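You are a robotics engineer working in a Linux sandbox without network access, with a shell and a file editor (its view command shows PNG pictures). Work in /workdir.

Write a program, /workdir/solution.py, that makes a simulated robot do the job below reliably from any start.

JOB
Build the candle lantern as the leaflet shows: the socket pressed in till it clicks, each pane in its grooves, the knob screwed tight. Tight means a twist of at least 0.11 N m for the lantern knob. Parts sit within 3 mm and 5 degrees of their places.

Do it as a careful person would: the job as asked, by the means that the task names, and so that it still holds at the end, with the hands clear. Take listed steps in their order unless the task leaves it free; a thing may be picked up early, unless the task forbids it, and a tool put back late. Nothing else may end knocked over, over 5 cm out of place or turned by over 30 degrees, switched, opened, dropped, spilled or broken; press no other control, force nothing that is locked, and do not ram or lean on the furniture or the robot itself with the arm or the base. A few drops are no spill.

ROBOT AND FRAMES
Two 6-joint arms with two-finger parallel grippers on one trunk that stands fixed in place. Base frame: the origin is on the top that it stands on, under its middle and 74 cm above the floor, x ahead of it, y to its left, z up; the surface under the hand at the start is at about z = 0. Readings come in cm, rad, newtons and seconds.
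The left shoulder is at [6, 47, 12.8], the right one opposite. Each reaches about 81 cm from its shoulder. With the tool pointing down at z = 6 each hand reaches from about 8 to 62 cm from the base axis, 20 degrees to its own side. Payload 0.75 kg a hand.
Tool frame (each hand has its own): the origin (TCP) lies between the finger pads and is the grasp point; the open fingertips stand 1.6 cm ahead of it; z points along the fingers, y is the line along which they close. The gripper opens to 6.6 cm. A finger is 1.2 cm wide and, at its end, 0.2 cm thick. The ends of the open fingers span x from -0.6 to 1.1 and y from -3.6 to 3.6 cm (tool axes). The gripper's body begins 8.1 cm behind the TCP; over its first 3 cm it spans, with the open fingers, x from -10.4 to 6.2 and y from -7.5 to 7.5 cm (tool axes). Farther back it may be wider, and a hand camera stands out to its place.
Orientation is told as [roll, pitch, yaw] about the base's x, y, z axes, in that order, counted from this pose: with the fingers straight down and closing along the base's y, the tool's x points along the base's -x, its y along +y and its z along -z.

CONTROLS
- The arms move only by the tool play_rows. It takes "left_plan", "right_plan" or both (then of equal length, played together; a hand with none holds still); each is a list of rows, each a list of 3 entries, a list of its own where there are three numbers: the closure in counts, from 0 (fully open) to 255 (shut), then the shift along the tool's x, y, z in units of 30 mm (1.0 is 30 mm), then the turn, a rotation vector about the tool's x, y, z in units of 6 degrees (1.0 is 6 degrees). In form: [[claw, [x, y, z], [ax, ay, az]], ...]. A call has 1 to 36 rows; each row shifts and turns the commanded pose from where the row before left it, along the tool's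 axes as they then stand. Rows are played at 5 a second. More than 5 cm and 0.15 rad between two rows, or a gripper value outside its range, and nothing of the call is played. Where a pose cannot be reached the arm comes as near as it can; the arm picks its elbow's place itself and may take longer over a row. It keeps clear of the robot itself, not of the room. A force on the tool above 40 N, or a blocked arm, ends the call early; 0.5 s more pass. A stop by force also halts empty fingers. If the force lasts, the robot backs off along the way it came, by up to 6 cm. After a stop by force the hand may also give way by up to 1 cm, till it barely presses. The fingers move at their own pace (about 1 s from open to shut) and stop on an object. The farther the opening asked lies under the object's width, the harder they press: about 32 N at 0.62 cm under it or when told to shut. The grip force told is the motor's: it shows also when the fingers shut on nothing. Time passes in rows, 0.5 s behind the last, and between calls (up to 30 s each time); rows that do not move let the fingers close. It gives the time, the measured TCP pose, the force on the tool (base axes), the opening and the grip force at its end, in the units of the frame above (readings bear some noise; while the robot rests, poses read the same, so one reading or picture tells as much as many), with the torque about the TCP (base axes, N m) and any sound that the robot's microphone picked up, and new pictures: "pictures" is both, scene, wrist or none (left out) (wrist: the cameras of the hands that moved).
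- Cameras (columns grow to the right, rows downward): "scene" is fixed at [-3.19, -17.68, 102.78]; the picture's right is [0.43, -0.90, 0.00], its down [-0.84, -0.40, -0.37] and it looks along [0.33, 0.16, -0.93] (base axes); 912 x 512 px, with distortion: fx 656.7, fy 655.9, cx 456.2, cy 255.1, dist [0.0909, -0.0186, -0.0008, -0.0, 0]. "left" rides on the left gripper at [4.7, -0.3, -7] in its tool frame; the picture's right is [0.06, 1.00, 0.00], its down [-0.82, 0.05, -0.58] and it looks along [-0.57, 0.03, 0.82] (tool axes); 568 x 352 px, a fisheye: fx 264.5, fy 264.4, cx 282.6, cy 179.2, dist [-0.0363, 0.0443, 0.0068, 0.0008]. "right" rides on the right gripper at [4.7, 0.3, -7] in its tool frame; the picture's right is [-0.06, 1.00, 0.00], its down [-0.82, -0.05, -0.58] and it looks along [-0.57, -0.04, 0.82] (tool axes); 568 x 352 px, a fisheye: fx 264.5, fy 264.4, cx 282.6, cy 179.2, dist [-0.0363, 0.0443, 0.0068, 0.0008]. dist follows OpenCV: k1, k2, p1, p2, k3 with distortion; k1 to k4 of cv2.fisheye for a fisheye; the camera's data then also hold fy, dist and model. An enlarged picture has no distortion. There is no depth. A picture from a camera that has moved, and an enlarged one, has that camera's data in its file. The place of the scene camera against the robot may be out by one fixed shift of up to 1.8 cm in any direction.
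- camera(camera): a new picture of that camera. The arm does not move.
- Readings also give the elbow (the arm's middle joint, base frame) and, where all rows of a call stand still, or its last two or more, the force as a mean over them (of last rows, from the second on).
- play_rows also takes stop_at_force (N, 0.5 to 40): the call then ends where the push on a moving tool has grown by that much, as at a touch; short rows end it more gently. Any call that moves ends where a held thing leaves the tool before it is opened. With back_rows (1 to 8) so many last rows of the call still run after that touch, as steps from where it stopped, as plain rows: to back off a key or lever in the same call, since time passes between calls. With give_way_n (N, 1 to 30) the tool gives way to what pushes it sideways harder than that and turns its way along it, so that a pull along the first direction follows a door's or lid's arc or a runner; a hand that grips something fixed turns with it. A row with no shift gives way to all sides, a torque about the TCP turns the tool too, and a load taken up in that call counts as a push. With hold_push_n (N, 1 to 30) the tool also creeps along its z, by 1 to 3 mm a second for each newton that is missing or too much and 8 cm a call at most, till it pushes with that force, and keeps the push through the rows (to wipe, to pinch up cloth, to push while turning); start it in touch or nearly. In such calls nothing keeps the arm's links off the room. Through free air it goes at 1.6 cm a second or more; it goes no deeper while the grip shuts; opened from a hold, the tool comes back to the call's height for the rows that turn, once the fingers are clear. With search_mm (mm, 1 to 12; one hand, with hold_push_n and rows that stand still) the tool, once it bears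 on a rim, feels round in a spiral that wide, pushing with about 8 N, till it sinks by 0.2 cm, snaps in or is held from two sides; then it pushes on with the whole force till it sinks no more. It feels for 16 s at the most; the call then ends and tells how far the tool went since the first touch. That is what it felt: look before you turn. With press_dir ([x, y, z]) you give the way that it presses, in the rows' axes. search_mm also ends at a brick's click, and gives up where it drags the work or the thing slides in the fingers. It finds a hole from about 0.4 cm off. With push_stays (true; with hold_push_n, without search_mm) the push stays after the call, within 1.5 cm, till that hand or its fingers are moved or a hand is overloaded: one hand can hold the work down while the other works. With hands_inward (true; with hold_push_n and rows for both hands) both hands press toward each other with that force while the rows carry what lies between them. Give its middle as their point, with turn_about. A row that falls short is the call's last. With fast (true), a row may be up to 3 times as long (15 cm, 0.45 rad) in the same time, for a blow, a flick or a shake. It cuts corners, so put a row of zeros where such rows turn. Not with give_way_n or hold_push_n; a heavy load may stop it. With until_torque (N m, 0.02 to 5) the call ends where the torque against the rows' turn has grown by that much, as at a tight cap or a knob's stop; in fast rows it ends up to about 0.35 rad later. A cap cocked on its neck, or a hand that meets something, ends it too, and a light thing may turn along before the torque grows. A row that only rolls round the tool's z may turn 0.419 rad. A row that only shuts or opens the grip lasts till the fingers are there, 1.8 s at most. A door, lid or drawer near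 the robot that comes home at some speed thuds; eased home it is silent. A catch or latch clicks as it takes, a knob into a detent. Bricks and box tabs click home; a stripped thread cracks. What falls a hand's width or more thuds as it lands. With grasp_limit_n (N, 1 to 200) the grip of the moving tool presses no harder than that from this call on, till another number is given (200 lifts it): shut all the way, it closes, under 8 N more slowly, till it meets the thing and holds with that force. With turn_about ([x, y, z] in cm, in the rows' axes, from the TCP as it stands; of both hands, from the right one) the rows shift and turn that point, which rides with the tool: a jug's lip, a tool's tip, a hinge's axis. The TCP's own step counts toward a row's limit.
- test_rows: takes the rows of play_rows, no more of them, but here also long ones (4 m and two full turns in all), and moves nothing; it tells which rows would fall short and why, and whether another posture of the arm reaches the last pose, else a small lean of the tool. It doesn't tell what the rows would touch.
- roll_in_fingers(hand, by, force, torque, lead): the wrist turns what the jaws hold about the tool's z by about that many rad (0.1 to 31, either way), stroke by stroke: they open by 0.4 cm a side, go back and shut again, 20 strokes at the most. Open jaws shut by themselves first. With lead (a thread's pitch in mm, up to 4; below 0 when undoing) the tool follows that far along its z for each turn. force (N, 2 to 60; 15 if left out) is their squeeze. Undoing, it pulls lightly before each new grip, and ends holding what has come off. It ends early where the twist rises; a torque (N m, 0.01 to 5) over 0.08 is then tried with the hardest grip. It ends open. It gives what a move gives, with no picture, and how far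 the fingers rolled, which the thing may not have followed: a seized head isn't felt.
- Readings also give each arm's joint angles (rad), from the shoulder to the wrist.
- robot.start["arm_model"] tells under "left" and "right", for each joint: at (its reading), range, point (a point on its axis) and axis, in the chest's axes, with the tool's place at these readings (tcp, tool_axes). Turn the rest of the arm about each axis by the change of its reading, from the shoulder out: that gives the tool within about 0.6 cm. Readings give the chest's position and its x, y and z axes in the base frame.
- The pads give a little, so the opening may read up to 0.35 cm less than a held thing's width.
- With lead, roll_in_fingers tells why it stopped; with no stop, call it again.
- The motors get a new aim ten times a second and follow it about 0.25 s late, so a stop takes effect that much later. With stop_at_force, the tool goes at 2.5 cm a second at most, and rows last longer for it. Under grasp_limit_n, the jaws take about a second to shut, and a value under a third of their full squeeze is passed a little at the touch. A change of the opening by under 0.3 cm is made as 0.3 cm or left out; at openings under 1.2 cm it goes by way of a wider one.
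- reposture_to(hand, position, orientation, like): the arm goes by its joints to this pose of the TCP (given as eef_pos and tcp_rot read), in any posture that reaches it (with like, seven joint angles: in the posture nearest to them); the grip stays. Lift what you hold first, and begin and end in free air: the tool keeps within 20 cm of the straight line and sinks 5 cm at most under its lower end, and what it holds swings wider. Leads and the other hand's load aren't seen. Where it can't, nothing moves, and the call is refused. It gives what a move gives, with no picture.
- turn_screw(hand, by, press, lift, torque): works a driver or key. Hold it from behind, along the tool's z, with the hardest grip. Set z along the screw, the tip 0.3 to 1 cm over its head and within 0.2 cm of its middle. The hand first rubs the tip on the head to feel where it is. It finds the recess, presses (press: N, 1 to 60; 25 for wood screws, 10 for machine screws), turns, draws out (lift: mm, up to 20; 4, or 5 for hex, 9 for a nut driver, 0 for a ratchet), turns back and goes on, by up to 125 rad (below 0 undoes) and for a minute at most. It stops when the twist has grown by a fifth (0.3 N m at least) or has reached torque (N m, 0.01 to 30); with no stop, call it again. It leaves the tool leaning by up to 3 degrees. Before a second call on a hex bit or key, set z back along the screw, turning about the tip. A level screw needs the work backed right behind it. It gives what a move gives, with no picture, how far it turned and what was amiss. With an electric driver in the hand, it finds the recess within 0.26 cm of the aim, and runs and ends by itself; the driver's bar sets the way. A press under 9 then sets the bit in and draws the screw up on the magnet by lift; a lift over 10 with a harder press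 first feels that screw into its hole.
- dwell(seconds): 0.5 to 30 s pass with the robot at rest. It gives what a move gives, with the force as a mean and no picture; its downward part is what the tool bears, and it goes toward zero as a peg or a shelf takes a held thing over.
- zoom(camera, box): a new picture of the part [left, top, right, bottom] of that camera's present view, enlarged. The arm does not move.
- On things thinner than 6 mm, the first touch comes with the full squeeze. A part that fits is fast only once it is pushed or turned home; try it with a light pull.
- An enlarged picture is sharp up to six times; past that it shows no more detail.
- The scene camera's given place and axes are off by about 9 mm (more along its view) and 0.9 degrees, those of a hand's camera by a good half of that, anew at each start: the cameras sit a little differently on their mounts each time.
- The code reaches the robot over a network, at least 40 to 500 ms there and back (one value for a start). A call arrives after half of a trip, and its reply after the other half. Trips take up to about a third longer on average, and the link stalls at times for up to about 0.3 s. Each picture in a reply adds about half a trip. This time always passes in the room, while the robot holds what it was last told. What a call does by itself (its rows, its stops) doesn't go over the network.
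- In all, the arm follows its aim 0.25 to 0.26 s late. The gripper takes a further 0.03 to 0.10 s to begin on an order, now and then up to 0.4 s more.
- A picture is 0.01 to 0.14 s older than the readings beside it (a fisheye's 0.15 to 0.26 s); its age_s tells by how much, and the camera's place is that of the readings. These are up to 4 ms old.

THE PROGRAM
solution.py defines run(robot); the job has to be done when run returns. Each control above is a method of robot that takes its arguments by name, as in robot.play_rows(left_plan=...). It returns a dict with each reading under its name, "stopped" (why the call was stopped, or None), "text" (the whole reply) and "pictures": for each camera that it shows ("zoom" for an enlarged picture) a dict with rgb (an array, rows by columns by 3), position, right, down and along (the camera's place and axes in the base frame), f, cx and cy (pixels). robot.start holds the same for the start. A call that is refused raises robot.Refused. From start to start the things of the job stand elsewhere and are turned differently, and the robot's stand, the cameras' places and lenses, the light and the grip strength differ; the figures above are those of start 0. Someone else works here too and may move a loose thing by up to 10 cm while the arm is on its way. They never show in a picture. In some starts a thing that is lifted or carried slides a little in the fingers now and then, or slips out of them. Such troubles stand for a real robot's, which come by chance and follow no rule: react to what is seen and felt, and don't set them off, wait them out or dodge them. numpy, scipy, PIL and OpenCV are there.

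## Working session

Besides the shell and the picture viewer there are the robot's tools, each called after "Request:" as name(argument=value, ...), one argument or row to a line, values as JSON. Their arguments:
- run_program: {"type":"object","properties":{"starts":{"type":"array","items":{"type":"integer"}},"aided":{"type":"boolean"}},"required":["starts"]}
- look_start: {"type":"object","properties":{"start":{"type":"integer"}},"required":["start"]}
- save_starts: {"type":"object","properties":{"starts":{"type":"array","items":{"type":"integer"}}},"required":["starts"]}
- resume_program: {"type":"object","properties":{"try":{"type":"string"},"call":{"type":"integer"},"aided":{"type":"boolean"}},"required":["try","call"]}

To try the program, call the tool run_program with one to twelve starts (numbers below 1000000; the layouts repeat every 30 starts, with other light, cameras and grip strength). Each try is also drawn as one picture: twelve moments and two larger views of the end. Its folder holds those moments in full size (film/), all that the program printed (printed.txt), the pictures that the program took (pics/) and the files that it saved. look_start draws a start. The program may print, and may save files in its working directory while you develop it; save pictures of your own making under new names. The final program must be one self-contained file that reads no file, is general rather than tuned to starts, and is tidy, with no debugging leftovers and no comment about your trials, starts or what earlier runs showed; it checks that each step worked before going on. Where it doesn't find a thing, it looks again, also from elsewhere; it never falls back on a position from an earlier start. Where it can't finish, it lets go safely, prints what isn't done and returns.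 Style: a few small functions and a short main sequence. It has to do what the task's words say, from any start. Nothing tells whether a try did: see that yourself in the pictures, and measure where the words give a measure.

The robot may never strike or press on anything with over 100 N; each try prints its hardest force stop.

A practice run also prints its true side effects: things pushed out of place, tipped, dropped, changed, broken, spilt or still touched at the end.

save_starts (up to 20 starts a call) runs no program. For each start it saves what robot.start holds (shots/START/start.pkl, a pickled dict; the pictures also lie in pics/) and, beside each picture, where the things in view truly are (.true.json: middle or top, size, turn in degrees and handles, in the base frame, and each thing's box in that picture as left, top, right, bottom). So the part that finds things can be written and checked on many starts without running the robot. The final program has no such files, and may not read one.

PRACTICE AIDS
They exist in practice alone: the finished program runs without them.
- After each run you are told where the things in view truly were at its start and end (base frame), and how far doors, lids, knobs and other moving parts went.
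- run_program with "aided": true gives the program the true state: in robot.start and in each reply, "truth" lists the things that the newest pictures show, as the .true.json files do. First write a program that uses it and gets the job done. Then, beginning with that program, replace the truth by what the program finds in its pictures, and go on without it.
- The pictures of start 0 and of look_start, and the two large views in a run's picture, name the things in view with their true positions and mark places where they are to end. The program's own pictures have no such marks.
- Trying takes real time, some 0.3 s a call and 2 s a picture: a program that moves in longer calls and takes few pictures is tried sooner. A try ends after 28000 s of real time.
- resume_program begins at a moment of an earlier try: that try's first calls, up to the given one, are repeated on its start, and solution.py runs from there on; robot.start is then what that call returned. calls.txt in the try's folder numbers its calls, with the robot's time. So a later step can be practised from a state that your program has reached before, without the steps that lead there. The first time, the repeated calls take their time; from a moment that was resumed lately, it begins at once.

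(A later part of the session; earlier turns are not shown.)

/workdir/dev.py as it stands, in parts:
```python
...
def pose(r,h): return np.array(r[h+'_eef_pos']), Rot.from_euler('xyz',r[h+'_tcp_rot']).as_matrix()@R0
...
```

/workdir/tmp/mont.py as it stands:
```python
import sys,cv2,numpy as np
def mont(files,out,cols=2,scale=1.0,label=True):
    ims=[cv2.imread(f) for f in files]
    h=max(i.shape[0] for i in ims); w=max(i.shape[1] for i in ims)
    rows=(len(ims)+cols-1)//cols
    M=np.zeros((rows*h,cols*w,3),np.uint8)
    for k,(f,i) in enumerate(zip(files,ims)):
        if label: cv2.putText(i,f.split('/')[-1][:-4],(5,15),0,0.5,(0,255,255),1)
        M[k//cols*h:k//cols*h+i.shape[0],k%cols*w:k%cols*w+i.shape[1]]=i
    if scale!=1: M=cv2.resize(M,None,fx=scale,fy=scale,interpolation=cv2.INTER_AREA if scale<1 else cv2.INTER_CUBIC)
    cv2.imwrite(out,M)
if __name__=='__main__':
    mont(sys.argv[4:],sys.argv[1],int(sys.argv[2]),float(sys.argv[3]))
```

Request:
run_program(
  starts=[0],
)

```text
start 0: the program ran to its end; ended at 184 s after 157 calls; force stops 0; side effects: none; picture: runs/008_start0/film.png
truly, at the start (base frame, cm): lantern base middle [18.2, 2.6, 1.1], turned 154.0 degrees; votive candle middle [35.5, 5.1, 2.9], turned -1.0 degrees; grooved post middle [25.5, 33.9, 5.5], turned 90.0 degrees; amber pane middle [38.5, 33.8, 4.4], turned 0.0 degrees; grooved post middle [25.5, 29.3, 5.5], turned 90.0 degrees; amber pane middle [38.5, 29.4, 4.4], turned 0.0 degrees; grooved post middle [25.5, 24.7, 5.5], turned 90.0 degrees; amber pane middle [38.5, 24.8, 4.4], turned 0.0 degrees; grooved post middle [25.5, 20.1, 5.5], turned 90.0 degrees; amber pane middle [38.5, 20.0, 4.4], turned 0.0 degrees; crown frame middle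 [23.9, -26.3, 0.9], turned 60.0 degrees; lantern roof middle [24.3, -43.8, 3.4], turned -69.0 degrees; copper cowl middle [43.4, -26.4, 0.8], turned -65.0 degrees; candle socket middle [30.5, -2.6, 1.3], turned 53.0 degrees; lantern knob middle [37.2, -7.0, 1.2], turned 24.0 degrees; wick bridge middle [34.5, 59.0, 0.8], turned -90.0 degrees
truly, at the end (base frame, cm): lantern base middle [18.2, 2.6, 1.1], turned 154.0 degrees; votive candle middle [35.5, 5.1, 2.9], turned -1.0 degrees; grooved post middle [25.5, 33.9, 5.5], turned 90.0 degrees; amber pane middle [38.5, 33.8, 4.4], turned 0.0 degrees; grooved post middle [25.5, 29.3, 5.5], turned 90.0 degrees; amber pane middle [38.5, 29.4, 4.4], turned 0.0 degrees; grooved post middle [25.5, 24.7, 5.5], turned 90.0 degrees; amber pane middle [38.5, 24.8, 4.4], turned 0.0 degrees; grooved post middle [25.5, 20.1, 5.5], turned 90.0 degrees; amber pane middle [38.5, 20.0, 4.4], turned 0.0 degrees; crown frame middle [23.9, -26.3, 0.9], turned 60.0 degrees; lantern roof middle [24.3, -43.8, 3.4], turned -69.0 degrees; copper cowl middle [43.4, -26.4, 0.8], turned -65.0 degrees; candle socket middle [30.5, -2.6, 1.3], turned 53.0 degrees; lantern knob middle [37.2, -7.0, 1.2], turned 24.0 degrees; lantern leaflet middle [62.1, 1.4, 13.3], turned -89.0 degrees
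.491, -2.443]
chest position: [-0.02, -0.0, 12.79]
chest axes: [[1.0, 0.0, 0.0], [0.0, 1.0, 0.0], [0.0, 0.0, 1.0]]
view time: 175.8
left_eef_pos: [19.39, 2.3, 11.06]
left_tcp_rot: [0.05, -0.159, -1.566]
left_wrist_force: p: 6.61
right_finger_force: 0.0
right_joint angles: [0.079, -0.543, 0.0, 1.908, 0.017, 1.778, 0.082]
right_elbow: [-4.39, -47.82, 41.6]
left joints allow a turn about the tool's z of: [2.618, -3.316]
chest position: [-0.02, -0.0, 12.79]
chest axes: [[1.0, 0.0, 0.0], [0.0, 1.0, 0.0], [0.0, 0.0, 1.0]]
view time: 177.9
left_eef_pos: [17.88, 3.71, 12.26]
left_tcp_rot: [-0.035, -0.234, -2.348]
left_wrist_for p: 6.61
right_finger_force: 0.0
right_joint angles: [0.079, -0.543, 0.0, 1.908, 0.017, 1.778, 0.082]
right_elbow: [-4.39, -47.82, 41.6]
left joints allow a turn about the tool's z of: [1.745, -4.189]
chest position: [-0.02, -0.0, 12.79]
chest axes: [[1.0, 0.0, 0.0], [0.0, 1.0, 0.0], [0.0, 0.0, 1.0]]
view time: 181.7
left_eef_pos: [18.33, 2.85, 12.91]
left_tcp_rot: [0.217, -0.433, 1.937]
left_wrist_force gap: 6.61
right_finger_force: 0.0
right_joint angles: [0.079, -0.543, 0.0, 1.908, 0.017, 1.778, 0.082]
right_elbow: [-4.39, -47.82, 41.6]
left joints allow a turn about the tool's z of: [0.0, -6.109]
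chest position: [-0.02, -0.0, 12.79]
chest axes: [[1.0, 0.0, 0.0], [0.0, 1.0, 0.0], [0.0, 0.0, 1.0]]
view time: 183.8
left_eef_pos: [17.06, 3.39, 11.61]
left_tcp_rot: [-0.281, -0.054, 2.668]
left_wrist_forc p: 6.61
right_finger_force: 0.1
right_joint angles: [0.079, -0.543, 0.0, 1.908, 0.017, 1.778, 0.082]
right_elbow: [-4.39, -47.82, 41.6]
left joints allow a turn about the tool's z of: [0.698, -5.236]
chest position: [-0.02, -0.0, 12.79]
chest axes: [[1.0, 0.0, 0.0], [0.0, 1.0, 0.0], [0.0, 0.0, 1.0]]
time: 183.8
left_eef_pos: [17.06, 3.39, 11.61]
left_tcp_rot: [-0.281, -0.054, 2.668]
left_wrist_force: [1.4, -8.3, 0.3]
left_torque: [0.11, 0.08, 0.03]
left_finger_gap: 6.61
left_finger_force: 0.1
left_joint angles: [1.381, 0.531, 0.0, 1.204, -0.133, 1.662, -2.238]
left_elbow: [9.79, 27.11, 35.7]
right_eef_pos: [24.85, -45.2, 27.75]
right_tcp_rot: [0.018, 0.001, 0.0]
right_wrist_force: [-0.4, 0.0, 0.0]
right_torque: [-0.01, -0.01, 0.05]
right_finger_gap: 6.61
right_finger_force: 0.1
right_joint angles: [0.079, -0.543, 0.0, 1.908, 0.017, 1.778, 0.082]
right_elbow: [-4.39, -47.82, 41.6]
left joints allow a turn about the tool's z of: [0.698, -5.236]
chest position: [-0.02, -0.0, 12.79]
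chest axes: [[1.0, 0.0, 0.0], [0.0, 1.0, 0.0], [0.0, 0.0, 1.0]]
```

```bash
cd /workdir; cat > tmp/an1.py <<'E'
import sys; sys.path.insert(0,'/workdir')
from dev import *
np.set_printoptions(linewidth=200,suppress=True,precision=3)
st=pickle.load(open('shots/0/start.pkl','rb'))
M=st['arm_model']['left']; J=[0,1,3,4,5,6]
def fk(q):
    R=np.eye(3); t=np.zeros(3); ax=[];pt=[]
    for k,j in enumerate(J):
        a=np.array(M['axis'][j]);a/=np.linalg.norm(a); p=np.array(M['point'][j])
        ax.append(R@a); pt.append(R@p+t)
        Rj=Rot.from_rotvec(a*(q[k]-M['at'][j])).as_matrix()
        t=t+R@(p-Rj@p); R=R@Rj
    P=R@np.array(M['tcp'])+t; Rt=R@np.array(M['tool_axes']).T
    Jc=np.array([np.r_[np.cross(a,P-p),a] for a,p in zip(ax,pt)]).T
    return P+[0,0,12.8],Rt,Jc
log=pickle.load(open('runs/008_start0/log.pkl','rb'))
qp=None;qcp=None
for tag,p,R,r in log:
    q=np.array(r['left_joint angles'])[J]; P,Rt,Jc=fk(q); pm,Rm=pose(r,'left')
    e=np.linalg.solve(Jc,np.r_[pm-p,Rot.from_matrix(Rm@R.T).as_rotvec()])
    qc=q-e
    if qp is not None: print(tag,'fk',np.round(P-pm,2),'dq',np.round((q-qp)*1000).astype(int),'err',np.round(e*1000).astype(int),np.round(r['left_wrist_force']).astype(int))
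    qp=q;qcp=qc
E
python3 tmp/an1.py | sed 's/  */ /g'
```

```text
stay fk [ 0. -0.01 -0.05] dq [ 0 2 -1 0 0 0] err [ 2 0 12 -11 0 -1] [-2 5 -2]
stay fk [-0.01 0. -0.06] dq [0 0 0 0 0 0] err [ 2 0 11 -11 1 -1] [-2 5 -1]
ax0 fk [-0. -0.03 -0.01] dq [ 0 0 -2 0 0 0] err [ 4 -1 12 -11 1 2] [-2 5 -1]
ax0 fk [-0.01 -0. -0.02] dq [-2 0 0 0 0 0] err [ 5 -2 13 -11 0 3] [-2 5 -1]
ax0 fk [-0.05 -0.02 -0.03] dq [-2 0 -2 0 0 -2] err [ 4 -3 14 -10 -1 2] [-2 5 -3]
ax0 fk [0.02 0.01 0.03] dq [-3 1 -2 0 0 -3] err [ 5 -3 14 -10 -2 3] [-1 6 -2]
ax0 fk [-0.01 0.01 0.01] dq [-2 2 -1 0 0 -2] err [ 5 -3 16 -10 -4 3] [-3 5 -2]
ax0 fk [-0.02 -0.02 0. ] dq [-2 2 -6 0 0 -2] err [ 6 -1 10 -12 -1 4] [-1 6 -3]
ax0 fk [-0.01 -0.02 0.04] dq [-2 3 -5 0 2 -1] err [ 6 0 9 -12 -2 6] [-2 6 -2]
ax0 fk [-0.05 -0.02 0.05] dq [-1 0 0 0 0 -2] err [ 7 -1 11 -12 -2 7] [-2 5 -2]
ax0 fk [ 0.01 0.01 -0.02] dq [-2 2 0 0 0 -2] err [ 4 2 8 -12 -2 2] [-2 6 -2]
ax0 fk [ 0.03 -0.02 0.03] dq [ 0 0 -2 0 0 0] err [ 1 3 6 -12 -1 0] [ 0 4 -2]
ax0 fk [-0.01 -0.02 0.04] dq [3 0 0 0 0 2] err [ 1 5 3 -12 0 -1] [ 0 1 -1]
ax0 fk [-0.01 -0.04 0.01] dq [2 0 0 0 0 2] err [ 1 6 1 -12 1 -1] [ 0 2 -1]
ax0 fk [ 0.01 -0.03 0.02] dq [2 0 0 0 0 3] err [ 1 7 -2 -12 2 -1] [ 0 -2 0]
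ax0 fk [-0.02 -0.01 -0.04] dq [3 0 2 0 0 2] err [ 1 8 -3 -12 2 -1] [ 2 -2 2]
ax0 fk [-0.01 -0. -0.01] dq [2 0 0 0 0 2] err [ 1 10 -5 -12 3 -1] [ 1 -3 1]
ax0 fk [-0.02 -0. -0.02] dq [2 0 4 0 0 3] err [ 0 11 -3 -11 3 -2] [ 1 -5 2]
ax0 fk [-0. 0.01 -0.04] dq [2 0 1 0 0 2] err [ 0 12 -4 -11 3 -2] [ 1 -5 2]
ax0 fk [-0.05 -0.04 -0.01] dq [ 3 0 0 0 -2 2] err [ -1 14 -6 -11 3 -3] [ 1 -3 3]
ax0 fk [ 0. -0.04 -0.01] dq [2 0 0 0 0 3] err [ -1 15 -7 -11 4 -2] [ 1 -4 1]
ax0 fk [-0.01 0. 0.05] dq [ 2 -2 6 0 -1 2] err [ -1 16 -4 -12 2 -2] [ 2 -5 2]
ax1 fk [-0.01 0. 0.02] dq [ 0 0 7 0 -4 0] err [ 0 19 -4 -12 0 -1] [ 2 -6 1]
ax1 fk [-0.03 0.01 -0.03] dq [0 0 5 0 0 0] err [ 1 25 -10 -12 7 -1] [ 2 -7 1]
ax1 fk [-0.01 -0.01 -0.04] dq [ 0 -1 9 0 -5 0] err [ 1 27 -5 -10 2 0] [ 2 -7 1]
ax1 fk [-0.01 -0.01 -0.02] dq [ 0 -4 5 0 -2 0] err [ 3 28 -7 -12 3 1] [ 2 -8 2]
ax1 fk [-0.01 0. 0.03] dq [ 0 -7 10 0 -3 0] err [ 3 26 -3 -12 1 2] [ 3 -7 2]
ax1 fk [-0.01 0.01 -0.01] dq [ 0 -2 5 0 -2 0] err [ 4 27 -5 -12 1 3] [ 3 -7 2]
ax1 fk [-0. -0.02 0.06] dq [ 0 -5 7 0 -4 0] err [ 5 27 -3 -12 -1 4] [ 3 -8 1]
ax1 fk [-0.03 0.02 -0.08] dq [ 0 -3 6 0 0 0] err [ 5 28 -7 -12 3 4] [ 3 -8 2]
ax1 fk [-0.02 -0.01 0.01] dq [ 0 -2 0 0 -1 0] err [ 5 22 1 -12 0 3] [ 2 -6 0]
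ax1 fk [-0.02 -0.01 -0.01] dq [0 0 0 0 0 0] err [ 4 18 7 -12 -2 3] [ 2 -3 -1]
ax1 fk [ 0.01 -0.02 -0.03] dq [ 0 0 -4 -2 1 0] err [ 2 13 10 -11 -3 1] [-1 2 -2]
ax1 fk [ 0.01 0. -0.02] dq [ 0 0 -3 0 2 0] err [ 2 8 15 -13 -5 1] [-2 4 -2]
ax1 fk [ 0.02 -0. -0.01] dq [ 0 0 -6 0 2 0] err [ 2 5 14 -12 -3 0] [ 0 4 -2]
ax1 fk [ 0.02 -0.01 0.02] dq [ 0 0 -12 0 3 0] err [ 1 0 11 -14 -4 0] [-2 6 -1]
ax1 fk [ 0.02 -0. -0.01] dq [ 0 2 -1 0 0 0] err [ 0 -2 15 -12 -5 -2] [-2 6 -2]
ax1 fk [0.01 0.04 0.01] dq [ 1 7 -11 0 6 2] err [ 0 1 11 -12 -3 -1] [-1 6 -2]
ax1 fk [0.06 0. 0.07] dq [ 0 1 -5 0 1 0] err [ 0 -2 14 -12 -4 -1] [-1 5 -2]
ax1 fk [-0.04 0.02 -0.04] dq [ 2 7 -9 0 6 1] err [ 0 -1 12 -12 -3 -2] [-1 5 -2]
ax1 fk [ 0. -0.02 -0.01] dq [ 0 6 -9 0 1 0] err [ 0 -1 12 -14 -4 -1] [-2 5 -2]
ax1 fk [ 0.04 0.04 -0.01] dq [ 0 1 -1 0 0 0] err [ 1 -2 15 -14 -6 -1] [ 0 6 -3]
ax2 fk [-0.01 -0.01 0.01] dq [ 2 2 -9 0 6 2] err [ 1 -1 13 -14 -4 0] [-2 7 -2]
ax2 fk [-0.02 -0.03 -0.02] dq [ 0 2 -4 0 3 0] err [ 0 1 12 -12 -4 -2] [-1 5 -1]
ax2 fk [-0.03 0. 0. ] dq [ 0 0 -1 0 4 0] err [ 1 1 14 -13 -5 -1] [-2 5 -2]
ax2 fk [-0.02 0. 0. ] dq [ 0 0 -2 0 3 0] err [ 1 0 18 -13 -8 -1] [-2 5 -3]
ax2 fk [ 0.01 -0.01 0.03] dq [ 0 0 -11 0 7 0] err [ 1 1 11 -12 -3 -1] [-1 6 -2]
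ax2 fk [ 0. -0. 0.02] dq [ 0 0 -1 0 3 0] err [ 1 1 13 -13 -4 -1] [-2 6 -3]
ax2 fk [ 0. -0.01 0.04] dq [ 0 0 -4 0 4 0] err [ 1 2 12 -13 -2 -1] [-2 5 -2]
ax2 fk [ 0.01 -0.06 -0.02] dq [ 0 2 -7 0 3 0] err [ 1 0 13 -12 -5 -1] [ 0 5 -3]
ax2 fk [-0. -0.05 -0.03] dq [0 0 0 0 0 0] err [ 1 1 8 -12 0 -2] [-1 2 0]
ax2 fk [-0. -0.02 -0.02] dq [0 0 0 0 0 0] err [ 1 1 5 -12 1 -1] [-1 2 0]
ax2 fk [ 0.01 -0.02 -0.02] dq [ 0 0 0 0 -3 0] err [ 1 2 -1 -12 5 -1] [0 1 0]
ax2 fk [-0.01 -0.01 -0.04] dq [ 0 0 2 0 -5 0] err [ 1 2 -3 -13 3 -1] [-1 0 1]
ax2 fk [-0. -0.04 -0.01] dq [ 0 0 0 0 -4 0] err [ 1 3 -9 -13 6 -1] [ 0 -1 2]
ax2 fk [ 0.04 -0.02 0.02] dq [ 0 0 5 0 -3 0] err [ 2 2 -5 -13 3 0] [ 0 -1 2]
ax2 fk [ 0.01 -0.01 0.01] dq [ 0 0 2 0 -4 0] err [ 1 3 -8 -12 4 0] [0 0 2]
ax2 fk [ 0.02 0.02 -0.01] dq [ 0 0 7 0 -5 0] err [ 2 4 -7 -13 4 1] [ 1 -2 3]
ax2 fk [ 0.01 -0.01 -0.01] dq [ 0 0 3 0 -3 0] err [ 1 3 -7 -13 5 0] [ 0 -2 2]
ax2 fk [ 0. -0.01 0.02] dq [ 0 0 6 0 -4 0] err [ 1 2 -3 -13 2 -1] [ 1 -2 2]
ax2 fk [0.01 0.01 0.03] dq [ 0 0 8 0 -7 0] err [ 1 3 -1 -13 1 0] [ 1 -2 2]
ax2 fk [ 0.02 -0. 0.04] dq [ 0 0 0 0 -3 0] err [ 2 3 -4 -14 2 0] [ 1 -2 2]
rand fk [ 0.02 -0. 0.04] dq [ -4 0 27 -16 -20 2] err [ 2 4 -7 -6 6 3] [ 1 -1 3]
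stay fk [-0.02 0.02 -0.01] dq [ 0 1 3 0 -1 0] err [ 2 3 -4 -6 2 2] [ 0 -2 2]
rand fk [-0.04 0.03 -0.04] dq [-29 -7 93 -3 -75 -70] err [ 4 29 -7 -11 5 10] [ 2 -7 1]
rand fk [-0.01 0. 0.05] dq [ 78 -5 19 0 -25 84] err [ 3 26 -7 -15 8 -4] [ 2 -6 1]
rand fk [-0.01 -0.03 -0. ] dq [-57 -5 -11 -7 42 21] err [ 6 25 11 -13 -5 3] [ 0 -1 -2]
rand fk [-0.02 -0.03 0.02] dq [ -9 17 -47 8 7 -84] err [ 4 3 6 -13 3 7] [-1 6 -1]
rand fk [0.05 0.02 0. ] dq [ 28 2 -12 21 26 68] err [ 2 8 8 -14 -1 -3] [-1 4 -3]
rand fk [-0.04 0.01 -0.01] dq [ 16 12 -58 -49 67 54] err [-1 0 11 -5 -4 -3] [-2 6 -3]
rand fk [ 0.02 -0.02 0.01] dq [ -76 23 -22 67 34 -134] err [ 4 1 7 -16 -3 8] [-2 5 -2]
rand fk [ 0.01 -0.01 -0. ] dq [ -1 -31 73 -26 -78 -32] err [ 2 30 -11 -9 9 6] [ 3 -7 0]
stay fk [-0.02 -0.02 -0.04] dq [ 1 -2 5 -2 -4 0] err [ 2 27 -5 -10 3 6] [ 2 -6 1]
rand fk [ 0.02 -0. 0.03] dq [ 79 -47 67 -28 -78 143] err [ 2 24 -2 -13 1 -1] [ 2 -6 0]
rand fk [-0.02 0.02 0.04] dq [ -24 57 -156 40 110 -62] err [ 5 -4 19 -21 -9 11] [-2 5 -1]
rand fk [ 0.02 -0.03 0.07] dq [ -51 -14 82 -7 -23 -114] err [ 2 27 -6 -5 4 4] [ 3 -8 1]
rand fk [ 0.01 -0.03 -0.05] dq [ 37 32 -110 -28 61 59] err [ 5 -7 24 -10 -11 -3] [-3 5 -2]
rand fk [-0.01 -0.04 -0.03] dq [ -9 -119 260 25 -187 16] err [ 7 24 -2 -19 2 0] [ 1 -6 1]
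rand fk [-0. -0.07 0.02] dq [ 50 72 -145 -30 145 119] err [ 4 -4 20 -10 -12 -3] [-2 5 -1]
rand fk [-0.02 -0.02 -0.04] dq [ -40 1 55 28 -49 -105] err [ 6 30 -12 -17 8 7] [ 2 -7 2]
rand fk [ 0. -0.01 0.02] dq [ -1 56 -84 9 11 -23] err [ 3 -2 15 -15 -8 7] [-2 6 -1]
stay fk [ 0.01 0. -0.04] dq [ 0 2 -2 1 0 -3] err [ 3 0 12 -13 -6 2] [-2 4 -1]
rand fk [-0.05 -0.01 -0. ] dq [ 22 0 -59 -29 47 23] err [ 1 10 11 -10 -2 -4] [-1 3 -2]
rand fk [ 0.04 0.02 -0.05] dq [ 23 -59 152 17 -94 75] err [ 1 29 -9 -16 5 0] [ 2 -6 0]
rand fk [-0. 0.02 0.02] dq [ -58 71 -208 24 157 -37] err [ 4 -3 15 -13 -7 3] [-3 7 -2]
rand fk [-0.01 -0. -0. ] dq [ -7 -82 197 -8 -168 -82] err [ 6 29 -14 -13 11 6] [ 2 -5 1]
rand fk [ 0.04 -0.01 0.01] dq [ 61 -3 12 -42 0 79] err [-1 9 2 -8 0 -1] [0 1 0]
rand fk [-0.01 -0.03 0.01] dq [-71 10 -40 63 77 -2] err [ 3 0 11 -20 -5 6] [-2 5 -2]
rand fk [-0. -0.01 0.02] dq [ 66 -24 49 -14 -38 45] err [ 0 28 -8 -7 6 2] [ 3 -6 2]
rand fk [-0.02 0.01 -0.02] dq [-22 68 -54 -49 -16 -33] err [ 4 -5 20 -10 -3 8] [-2 5 -1]
stay fk [-0.03 -0.01 0.01] dq [ 0 2 -5 0 0 0] err [ 4 -4 16 -12 -4 9] [-1 5 -1]
rand fk [0.01 0.01 0.01] dq [-11 -55 78 45 -84 -35] err [ 6 26 -4 -18 5 8] [ 2 -8 1]
rand fk [-0.01 0. 0.02] dq [-12 18 -43 9 53 -73] err [ 7 -6 21 -14 -10 12] [-2 5 -3]
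rand fk [ 0.04 0.04 -0.01] dq [ 10 -14 -35 3 33 92] err [ 0 29 8 -9 0 2] [ 1 0 -3]
rand fk [-0. -0.03 0.03] dq [-52 10 -39 2 66 -49] err [ 1 -3 11 -15 -5 5] [-1 6 -3]
rand fk [ 0.01 -0.01 0. ] dq [ 66 2 74 -85 -126 109] err [ 2 2 -7 -10 4 4] [ 0 -2 2]
rand fk [-0.01 0.03 0. ] dq [ 4 40 -121 38 126 -46] err [ 3 -4 17 -17 -7 7] [-2 6 -2]
rand fk [0.03 0.04 0.02] dq [ 5 -117 215 -30 -157 -3] err [ 3 26 -6 -12 3 2] [ 3 -6 1]
rand fk [-0.01 0. 0.03] dq [ -30 65 -101 13 51 42] err [ 2 -2 16 -16 -7 1] [-2 5 -2]
stay fk [ 0.01 -0.02 -0.04] dq [ 0 5 -7 0 5 1] err [ 2 2 8 -15 1 5] [-2 6 -1]
rand fk [0. 0. 0.06] dq [ 37 -2 17 -20 16 -33] err [ 1 11 -3 -11 -6 8] [ 2 -4 2]
rand fk [-0.01 -0.02 0.01] dq [ -30 60 -126 25 101 -66] err [ 3 -6 21 -18 -10 5] [-2 6 -2]
rand fk [ 0.03 -0.04 0.08] dq [ -10 -93 199 21 -117 49] err [ 7 24 -3 -16 -1 -1] [ 2 -8 1]
rand fk [ 0.02 -0.02 0.01] dq [ 5 11 -35 26 -65 94] err [ -1 -1 12 -12 5 -3] [-2 5 -2]
rand fk [ 0.04 0.01 -0.02] dq [ 0 3 -17 21 74 -58] err [ 5 0 9 -15 -8 8] [-1 3 -2]
rand fk [-0.01 0.01 -0.03] dq [ 12 108 -166 -12 122 -83] err [ 3 -5 16 -12 -10 5] [-1 6 -2]
rand fk [-0.01 -0.04 0.02] dq [ 63 -69 176 -110 -217 89] err [ 1 27 -7 -6 7 -2] [ 0 -7 0]
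```

```bash
cd /workdir; ls runs/008_start0/pics/*zoom.png | wc -l; python3 tmp/mont.py tmp/a.png 3 1 $(ls runs/008_start0/pics/*zoom.png | sed -n '1p;2p;7p;10p;15p;20p')
```

```text
24
```

View /workdir/tmp/a.png

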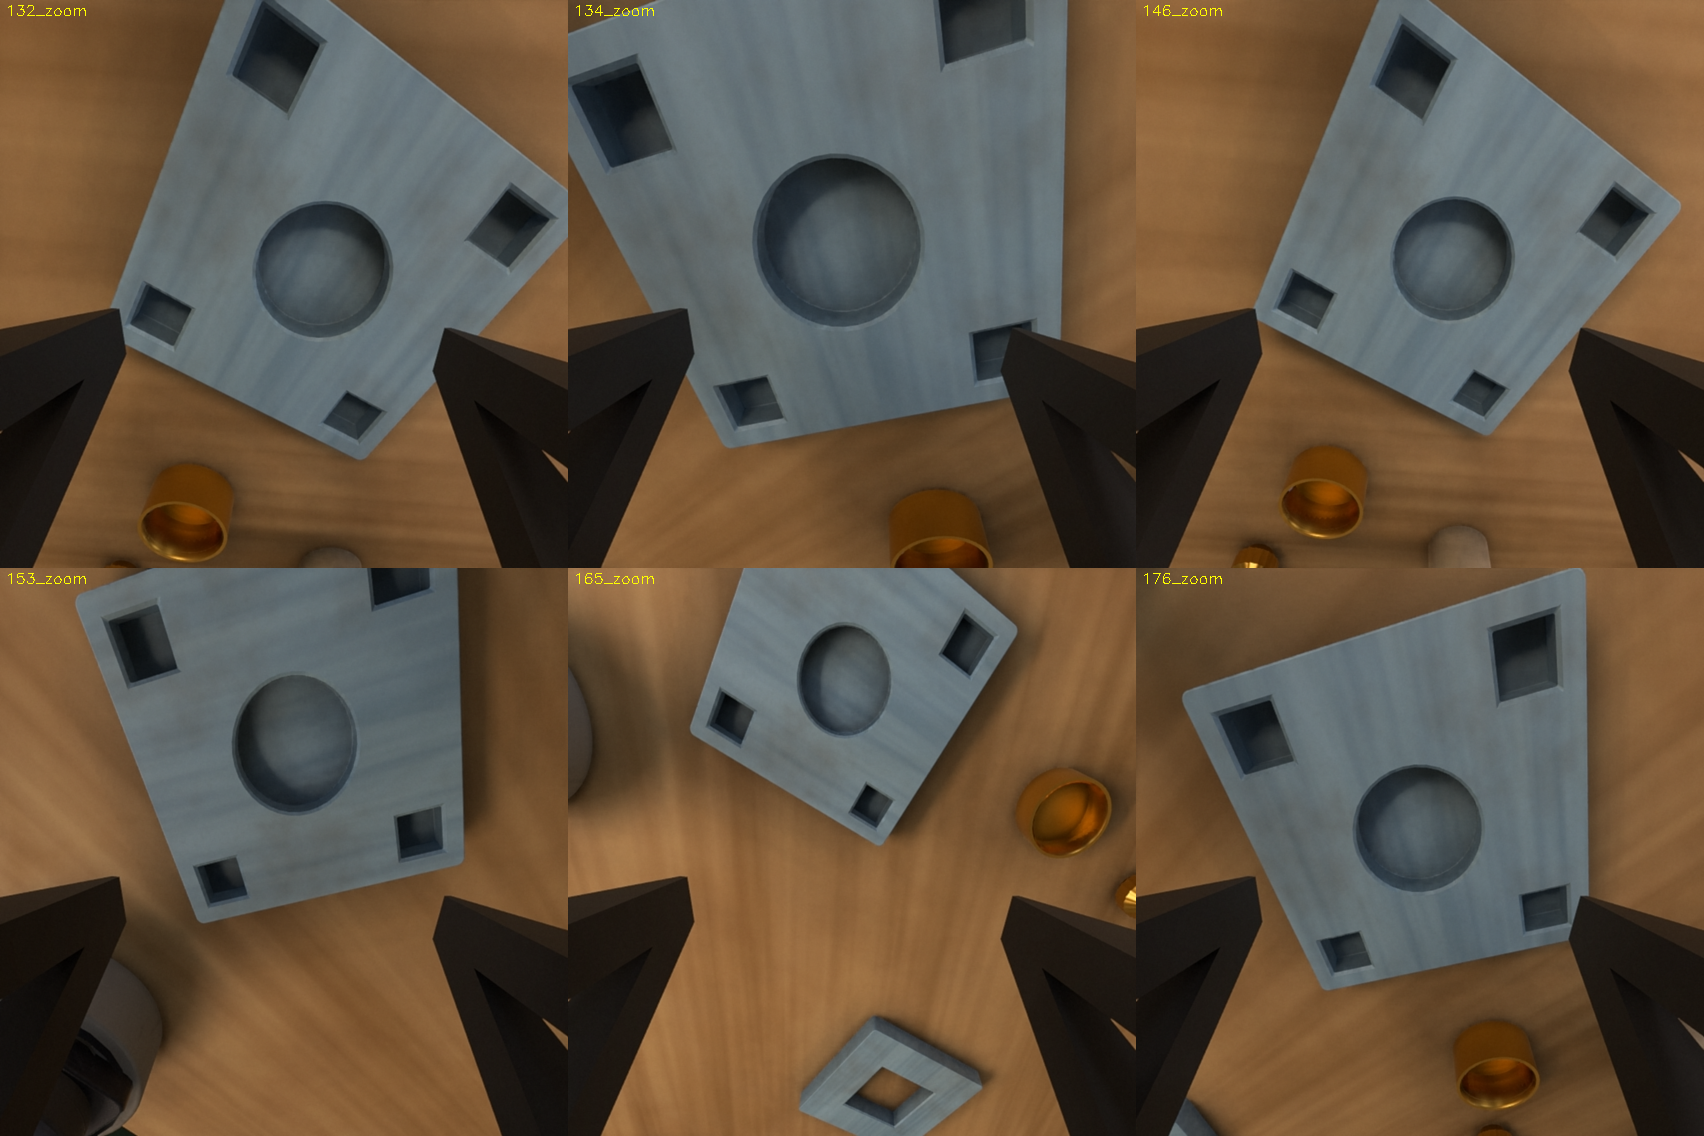

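```bash
cd /workdir; cat > tmp/fit0.py <<'E'
import sys; sys.path.insert(0,'/workdir')
from dev import *
from scipy.spatial import ConvexHull
np.set_printoptions(linewidth=200,suppress=True,precision=2)
def T_(R=np.eye(3),p=(0,0,0)):
    T=np.eye(4);T[:3,:3]=R;T[:3,3]=p;return T
def camT(pic):
    U,_,V=np.linalg.svd(np.c_[pic['right'],pic['down'],pic['along']]); return T_(U@V,pic['position'])
def ap(T,P): return P@T[:3,:3].T+T[:3,3]
def px(pic,X): return X[:,:2]/X[:,2:]*pic['f']+[pic['cx'],pic['cy']]
def ex(d): return T_(Rot.from_rotvec(d[3:]).as_matrix(),d[:3])
def sil(eye,h=5.6,H=2.2,n=30):
    P=[];N=[];Tn=[]
    for k in range(4):
        Rk=Rot.from_euler('z',90*k,degrees=True).as_matrix(); s=np.linspace(-h+.6,h-.6,n)
        z=0.0 if (Rk.T@eye)[0]>h else H
        P.append(np.c_[np.full(n,h),s,np.full(n,z)]@Rk.T); N.append(np.tile(Rk[:,0],(n,1))); Tn.append(np.tile(Rk[:,1],(n,1)))
    return np.vstack(P),np.vstack(N),np.vstack(Tn)
def fitbase(pic,T):
    L=np.log(pic['rgb'].astype(np.float32)+8); F=cv2.GaussianBlur(L[...,2]-L[...,0],(0,0),1)
    dark=cv2.dilate((cv2.blur(pic['rgb'],(5,5)).max(2)<48).astype(np.uint8),np.ones((9,9)))
    for rng in (70,40,15,6,4,4):
        P,N,Tn=sil(np.linalg.inv(T)[:3,3]); u=px(pic,ap(T,P)); t=px(pic,ap(T,P+Tn*.01))-u; t/=np.linalg.norm(t,axis=1)[:,None]
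        n=np.c_[t[:,1],-t[:,0]]; n*=np.sign(((px(pic,ap(T,P+N*.01))-u)*n).sum(1))[:,None]
        s=np.arange(-rng,rng+1); g=(u[:,None]+s[None,:,None]*n[:,None]).astype(np.float32)
        pr=cv2.remap(F,g[...,0],g[...,1],cv2.INTER_LINEAR,borderMode=cv2.BORDER_REPLICATE); dk=cv2.remap(dark,g[...,0],g[...,1],cv2.INTER_NEAREST,borderValue=1)
        d=-np.gradient(pr,axis=1)*(1-dk); i=np.clip(d.argmax(1),1,2*rng-1); k=np.arange(len(P)); a,b,c=d[k,i-1],d[k,i],d[k,i+1]
        off=s[i]+np.clip(.5*(a-c)/np.minimum(a-2*b+c,-1e-6),-.5,.5); ok=b>0.1; tgt=u+off[:,None]*n
        for it in range(8):
            f=lambda T:((px(pic,ap(T,P))-tgt)*n).sum(1)
            r=f(T); J=np.array([(f(T@ex(e*1e-4))-r)/1e-4 for e in np.eye(6)]).T
            w=ok/(1+(r/(rng/8))**2); A=J.T@(J*w[:,None])+np.diag([1,1,1,100,100,100])*(rng/8)**2
            T=T@ex(-np.linalg.solve(A,J.T@(w*r)))
    return T,np.median(abs(r[ok])),ok.sum(),np.sqrt(np.diag(np.linalg.inv(A)))
if __name__=='__main__':
    V=pickle.load(open('runs/008_start0/views.pkl','rb'))
    B0=T_(Rot.from_euler('z',154,degrees=True).as_matrix(),[18.2,2.6,0]); out=[]
    for (tag,p,R,r),pic in V:
        C=camT(pic); T,res,n,sd=fitbase(pic,np.linalg.inv(C)@B0)
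        Ct=B0@np.linalg.inv(T); pm,Rm=pose(r,'left'); H=T_(Rm,pm); Ht=Ct@np.linalg.inv(C)@H
        print('%.2f %3d'%(res,n),'pos',pm,'yaw %4.0f'%np.degrees(r['left_tcp_rot'][2]),'dp',Ht[:3,3]-pm,'drot',np.degrees(Rot.from_matrix(Ht[:3,:3]@Rm.T).as_rotvec()),'tool',Rm.T@(Ht[:3,3]-pm))
        out.append((r,C,Ct))
        if len(out) in(1,2,7,10,15,20):
            B=np.array([[1/40,0,-7],[0,-1/40,7],[0,0,0],[0,0,1]]); gx,gy=np.meshgrid((np.arange(560)-279.5)/40,(279.5-np.arange(560))/40)
            g=px(pic,ap(T,np.c_[gx.ravel(),gy.ravel(),np.full(gx.size,2.2)])).reshape(560,560,2).astype(np.float32)
            im=cv2.remap(pic['rgb'],g[...,0],g[...,1],cv2.INTER_CUBIC); cv2.imwrite('tmp/rect%02d.png'%len(out),im[...,::-1])
    pickle.dump(out,open('tmp/cal0.pkl','wb'))
E
python3 tmp/fit0.py
```

```text
0.06 100 pos [18.53  2.12  9.47] yaw   -0 dp [-0.16 -0.35  0.36] drot [-2.32  0.91  0.71] tool [ 0.16 -0.35 -0.36]
0.05  72 pos [19.82  2.72  7.17] yaw  -45 dp [-0.24 -0.56  0.38] drot [-2.35  1.08  1.44] tool [-0.22 -0.56 -0.38]
0.06  94 pos [19.25  2.82  7.6 ] yaw  -90 dp [-0.45 -0.57  0.08] drot [-1.2   0.57  1.3 ] tool [-0.56 -0.45 -0.1 ]
0.07  95 pos [18.82  2.72  8.17] yaw -135 dp [-0.71 -0.5   0.05] drot [-1.07 -0.01  1.45] tool [-0.86 -0.15 -0.07]
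0.06 100 pos [17.38  2.01  7.87] yaw   45 dp [-0.23 -0.06  0.16] drot [-2.73  0.69  0.28] tool [ 0.2   0.12 -0.17]
0.05  98 pos [18.14  1.38  7.14] yaw   89 dp [-0.59  0.05  0.15] drot [-2.9  -0.1   0.15] tool [-0.04  0.59 -0.16]
0.05 116 pos [18.57  1.85 11.81] yaw   -0 dp [-0.23 -0.3  -0.03] drot [-2.14  1.21  1.45] tool [ 0.23 -0.3   0.02]
0.06 108 pos [18.67  1.23 14.27] yaw  -44 dp [-0.26 -0.49  0.03] drot [-1.67  1.29  1.01] tool [-0.16 -0.53 -0.04]
0.06  95 pos [18.32  1.19 12.04] yaw  -90 dp [-0.51 -0.61  0.17] drot [-1.27  0.7   1.27] tool [-0.6  -0.51 -0.18]
0.10  89 pos [16.91  1.63 12.97] yaw -135 dp [-0.69 -0.54 -0.1 ] drot [-0.93  0.25  1.15] tool [-0.87 -0.11  0.08]
0.08 110 pos [19.4   3.77 12.44] yaw   45 dp [-0.31 -0.13  0.13] drot [-2.64  0.59  0.29] tool [ 0.31  0.13 -0.13]
0.05 120 pos [18.61  2.98 14.1 ] yaw   90 dp [-0.5  -0.01  0.11] drot [-2.69 -0.15  0.33] tool [ 0.01  0.5  -0.11]
0.05 106 pos [21.    0.05 19.97] yaw    0 dp [-0.21 -0.33 -0.04] drot [-2.13  1.07  0.67] tool [ 0.22 -0.33  0.03]
0.04 101 pos [19.82  0.69 19.21] yaw  -45 dp [-0.24 -0.54  0.02] drot [-1.65  1.23  0.83] tool [-0.21 -0.55 -0.04]
0.05  89 pos [19.2  -0.52 20.48] yaw  -89 dp [-0.61 -0.61  0.05] drot [-1.18  0.33  0.59] tool [-0.6  -0.61 -0.06]
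0.04  77 pos [16.45 -0.05 19.39] yaw -135 dp [-0.81 -0.56  0.01] drot [-1.16 -0.16  1.08] tool [-0.97 -0.19 -0.03]
0.07 119 pos [19.32  4.4  19.82] yaw   45 dp [-0.33 -0.25  0.01] drot [-2.46  0.6  -0.1 ] tool [ 0.41  0.06 -0.02]
0.05  93 pos [18.28  5.03 18.99] yaw   90 dp [-0.62 -0.12  0.09] drot [-2.48 -0.2   0.08] tool [ 0.11  0.62 -0.1 ]
0.06  91 pos [19.28  2.46 12.56] yaw    0 dp [-0.04 -0.14  0.27] drot [-2.16  0.97  1.24] tool [ 0.05 -0.2  -0.22]
0.06 115 pos [17.93  3.35 10.6 ] yaw  -44 dp [-0.27 -0.46  0.18] drot [-2.14  1.41  1.07] tool [-0.14 -0.5  -0.2 ]
0.05  90 pos [19.39  2.3  11.06] yaw  -90 dp [-0.44 -0.53  0.28] drot [-1.2   0.45  0.98] tool [-0.56 -0.44 -0.22]
0.06  84 pos [17.88  3.71 12.26] yaw -135 dp [-0.56 -0.49  0.2 ] drot [-1.15 -0.47  1.36] tool [-0.77 -0.05 -0.02]
0.03  65 pos [18.33  2.85 12.91] yaw  111 dp [-0.56 -0.11  0.04] drot [-2.54 -0.42  1.14] tool [-0.1   0.55  0.13]
0.04  75 pos [17.06  3.39 11.61] yaw  153 dp [-0.79 -0.24 -0.09] drot [-1.95  0.24 -0.15] tool [-0.59  0.59 -0.04]
```

```bash
cd /workdir; cat > tmp/g.py <<'E'
import cv2,numpy as np
ims=[cv2.imread('tmp/rect%02d.png'%i) for i in (7,10,15,20)]
m=np.median(np.array(ims),0).astype(np.uint8)
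a=ims[0]
big=cv2.resize(np.hstack([a[40:200,40:200],a[40:200,360:520],a[360:520,360:520]]),None,fx=3,fy=3,interpolation=cv2.INTER_CUBIC)
cv2.imwrite('tmp/a.png',big)
g=m.astype(float).mean(2)
x=(np.arange(560)-279.5)/40
def edges(p,name):
    d=np.gradient(cv2.GaussianBlur(p[None],(0,0),0.8)[0]); i=[k for k in range(2,558) if abs(d[k])>1.2 and abs(d[k])>=abs(d[k-1]) and abs(d[k])>abs(d[k+1])]
    print(name,[(round(x[k],2),round(d[k],1)) for k in i])
for im in ims:
    g=im.astype(float).mean(2)
    edges(g[95:135].mean(0),'row'); edges(g[275:285].mean(0),'mid')
E
python3 tmp/g.py | sed 's/np.float64//g; s/[()]//g'
```

```text
row [-6.29, -1.4, -6.11, -1.5, -5.96, -1.5, -5.56, 18.4, -4.94, 3.1, -4.76, -19.2, -4.31, 2.0, -4.21, -2.7, -3.51, -2.0, -3.11, 15.0, -3.06, 15.5, 3.16, -16.4, 3.91, -2.1, 4.06, -1.8, 4.71, 6.6, 4.81, 10.8, 4.94, 16.6, 5.49, -3.6, 5.59, -18.8, 5.74, -3.2, 5.89, -3.3, 5.99, -3.4]
mid [-6.14, -1.2, -5.99, -1.3, -5.91, -1.3, -5.56, 17.3, -2.24, 1.8, -2.09, -10.8, -1.96, -2.3, -1.76, 2.6, -1.69, -2.2, 1.44, -4.6, 2.14, 14.4, 2.21, 16.5, 5.59, -18.7]
row [-5.56, 16.3, -4.94, 1.8, -4.79, -16.8, -4.64, -1.6, -4.49, -2.5, -3.16, 12.7, -3.04, 11.7, 3.16, -17.6, 3.74, -1.2, 4.51, 2.5, 4.79, 8.6, 4.94, 12.7, 5.59, -13.8]
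mid [-6.36, -1.5, -5.56, 15.9, -2.21, 2.1, -2.11, -9.7, -2.01, 2.9, -1.94, -4.8, 1.14, -3.7, 1.99, 6.4, 2.11, 6.8, 2.24, 13.1, 5.59, -11.5, 5.91, 1.4]
row [-5.56, 19.2, -4.89, 1.7, -4.76, -16.6, -4.51, -2.6, -3.79, -1.8, -3.14, 12.9, -3.04, 13.2, 3.16, -18.1, 3.84, -1.8, 4.61, 6.0, 4.79, 10.1, 4.94, 13.6, 5.49, 1.3, 5.59, -15.6]
mid [-6.59, -1.5, -5.56, 18.7, -2.21, 1.4, -2.09, -11.4, -1.94, -2.1, -1.69, 1.4, 1.19, -4.5, 1.61, -1.3, 1.71, -1.7, 1.81, -1.5, 2.11, 8.4, 2.24, 15.6, 5.51, 2.5, 5.59, -16.4]
row [-5.56, 9.5, -4.96, 2.7, -4.74, -16.2, -4.36, -1.3, -4.01, -1.3, -3.36, -1.2, -3.09, 17.3, 3.19, -16.2, 3.39, -2.0, 4.06, -1.3, 4.81, 14.9, 4.94, 14.1, 5.51, 2.9, 5.59, -18.9]
mid [-5.56, 9.6, -2.24, 3.6, -2.09, -14.2, -1.86, -2.1, -1.61, 3.3, -1.54, -1.9, -1.36, 1.3, 0.66, -1.2, 1.54, -4.2, 2.14, 11.9, 2.21, 14.1, 5.51, 3.0, 5.59, -19.3, 6.86, -26.0]
```

View /workdir/tmp/a.png

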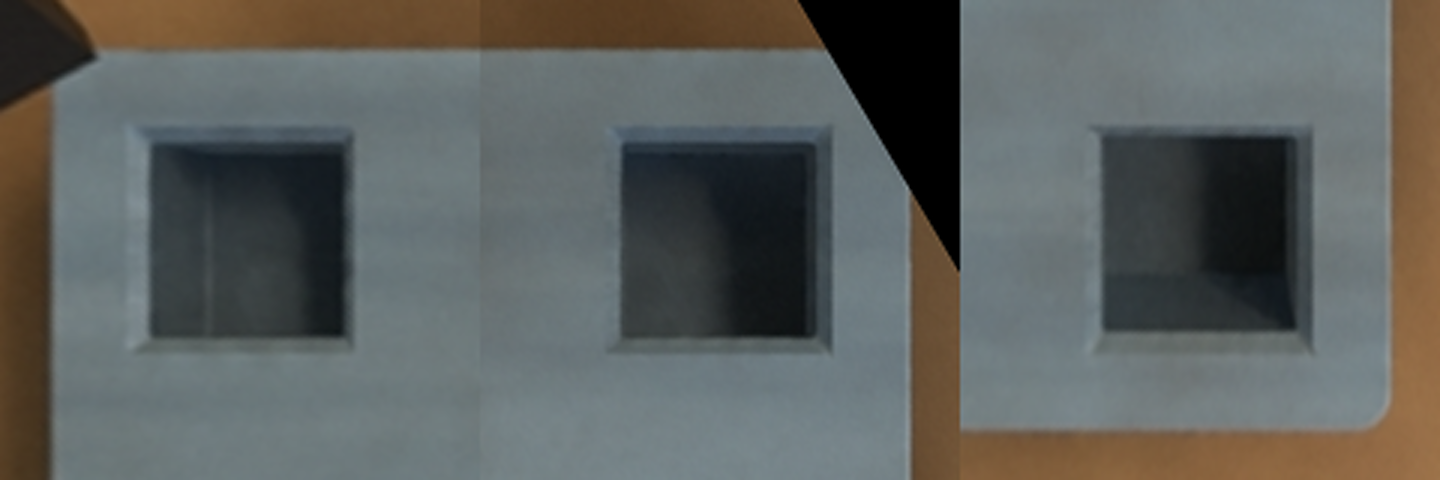

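```bash
cd /workdir; cat > tmp/an2.py <<'E'
exec(open('tmp/an1.py').read().split("qp=None")[0])
E=[];Tq=[];D=[];tags=[];qp=None
for tag,p,R,r in log:
    q=np.array(r['left_joint angles'])[J]; P,Rt,Jc=fk(q); pm,Rm=pose(r,'left')
    e=np.linalg.solve(Jc,np.r_[pm-p,Rot.from_matrix(Rm@R.T).as_rotvec()])
    tau=Jc.T@np.r_[np.array(r['left_wrist_force'])/100,r['left_torque']]
    E.append(e*1000);Tq.append(tau);D.append((q-qp)*1000 if qp is not None else q*0);qp=q;tags.append(tag)
E=np.array(E);Tq=np.array(Tq);D=np.array(D)
for j in range(6):
    A=np.c_[Tq[:,j],np.ones(len(E))]; c=np.linalg.lstsq(A,E[:,j],rcond=None)[0]
    A2=np.c_[E[:,j],np.ones(len(E))]; c2=np.linalg.lstsq(A2,Tq[:,j],rcond=None)[0]
    print(j,'mrad/Nm',c,'res mrad %.2f'%np.std(E[:,j]-A@c),'inv %.1f'%(1/c2[0]),'tau res %.3f'%np.std(Tq[:,j]-A2@c2),'tau moving+ %.2f %.2f'%(Tq[D[:,j]>6,j].mean(),Tq[D[:,j]>6,j].std()),'moving- %.2f %.2f'%(Tq[D[:,j]<-6,j].mean(),Tq[D[:,j]<-6,j].std()),'err+ %.1f %.1f  err- %.1f %.1f'%(E[D[:,j]>6,j].mean(),E[D[:,j]>6,j].std(),E[D[:,j]<-6,j].mean(),E[D[:,j]<-6,j].std()))
E
python3 tmp/an2.py
```

```text
0 mrad/Nm [0.778 2.332] res mrad 1.99 inv 74.7 tau res 0.261 tau moving+ -0.03 0.32 moving- 0.03 0.19 err+ 1.4 1.5  err- 4.5 1.7
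1 mrad/Nm [-7.001  9.122] res mrad 10.69 inv -52.5 tau res 0.557 tau moving+ 0.63 0.23 moving- -0.07 0.43 err+ -2.6 2.7  err- 26.9 2.0
2 mrad/Nm [5.743 3.167] res mrad 3.88 inv 6.9 tau res 0.617 tau moving+ -1.58 0.52 moving- 1.64 0.36 err+ -5.5 3.5  err- 13.2 4.5
3 mrad/Nm [  2.794 -12.276] res mrad 2.65 inv 199.6 tau res 0.112 tau moving+ -0.01 0.07 moving- 0.01 0.12 err+ -16.1 2.4  err- -9.5 2.7
4 mrad/Nm [-3.179 -0.1  ] res mrad 3.48 inv -7.1 tau res 0.733 tau moving+ 0.85 0.54 moving- -0.87 0.82 err+ -5.6 3.6  err- 4.4 3.5
5 mrad/Nm [56.175  1.593] res mrad 3.39 inv 467.3 tau res 0.021 tau moving+ -0.00 0.02 moving- 0.01 0.02 err+ -0.9 2.3  err- 7.2 2.2
```

```bash
cd /workdir; cat >> tmp/an2.py <<'E'
F=np.array([r['left_wrist_force']+r['left_torque'] for _,_,_,r in log]); A=np.c_[E,np.ones(len(E))]
c=np.linalg.lstsq(A,F,rcond=None)[0]; print(c.T); print(np.std(F-A@c,0)); print(Jc)
A=np.c_[F,np.ones(len(E))]; c=np.linalg.lstsq(A,E,rcond=None)[0]; print(np.std(E-A@c,0))
E
python3 tmp/an2.py | tail -15
```

```text
5 mrad/Nm [56.175  1.593] res mrad 3.39 inv 467.3 tau res 0.021 tau moving+ -0.00 0.02 moving- 0.01 0.02 err+ -0.9 2.3  err- 7.2 2.2
[[-0.033  0.078 -0.111  0.018 -0.079  0.023 -0.035]
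 [-0.216 -0.224  0.385 -0.05   0.265  0.072  0.597]
 [ 0.082 -0.044 -0.24   0.037 -0.099 -0.01   1.248]
 [ 0.01  -0.001 -0.004  0.     0.01  -0.002  0.017]
 [ 0.003 -0.    -0.001  0.007  0.003 -0.001  0.099]
 [ 0.002  0.     0.001  0.002  0.     0.002  0.006]]
[0.612 1.424 0.789 0.065 0.038 0.021]
[[-46.261   0.084  -5.606 -19.03   -4.13    0.003]
 [-12.807  -0.359  24.059  -4.106  19.524  -0.   ]
 [ -0.    -47.96  -30.442  -1.946  -0.796   0.   ]
 [  0.      0.974   0.974  -0.224   0.973  -0.106]
 [  0.      0.227   0.227   0.961   0.21    0.018]
 [ -1.      0.     -0.      0.162   0.1     0.994]]
[1.781 3.261 3.656 2.298 2.925 3.309]
```

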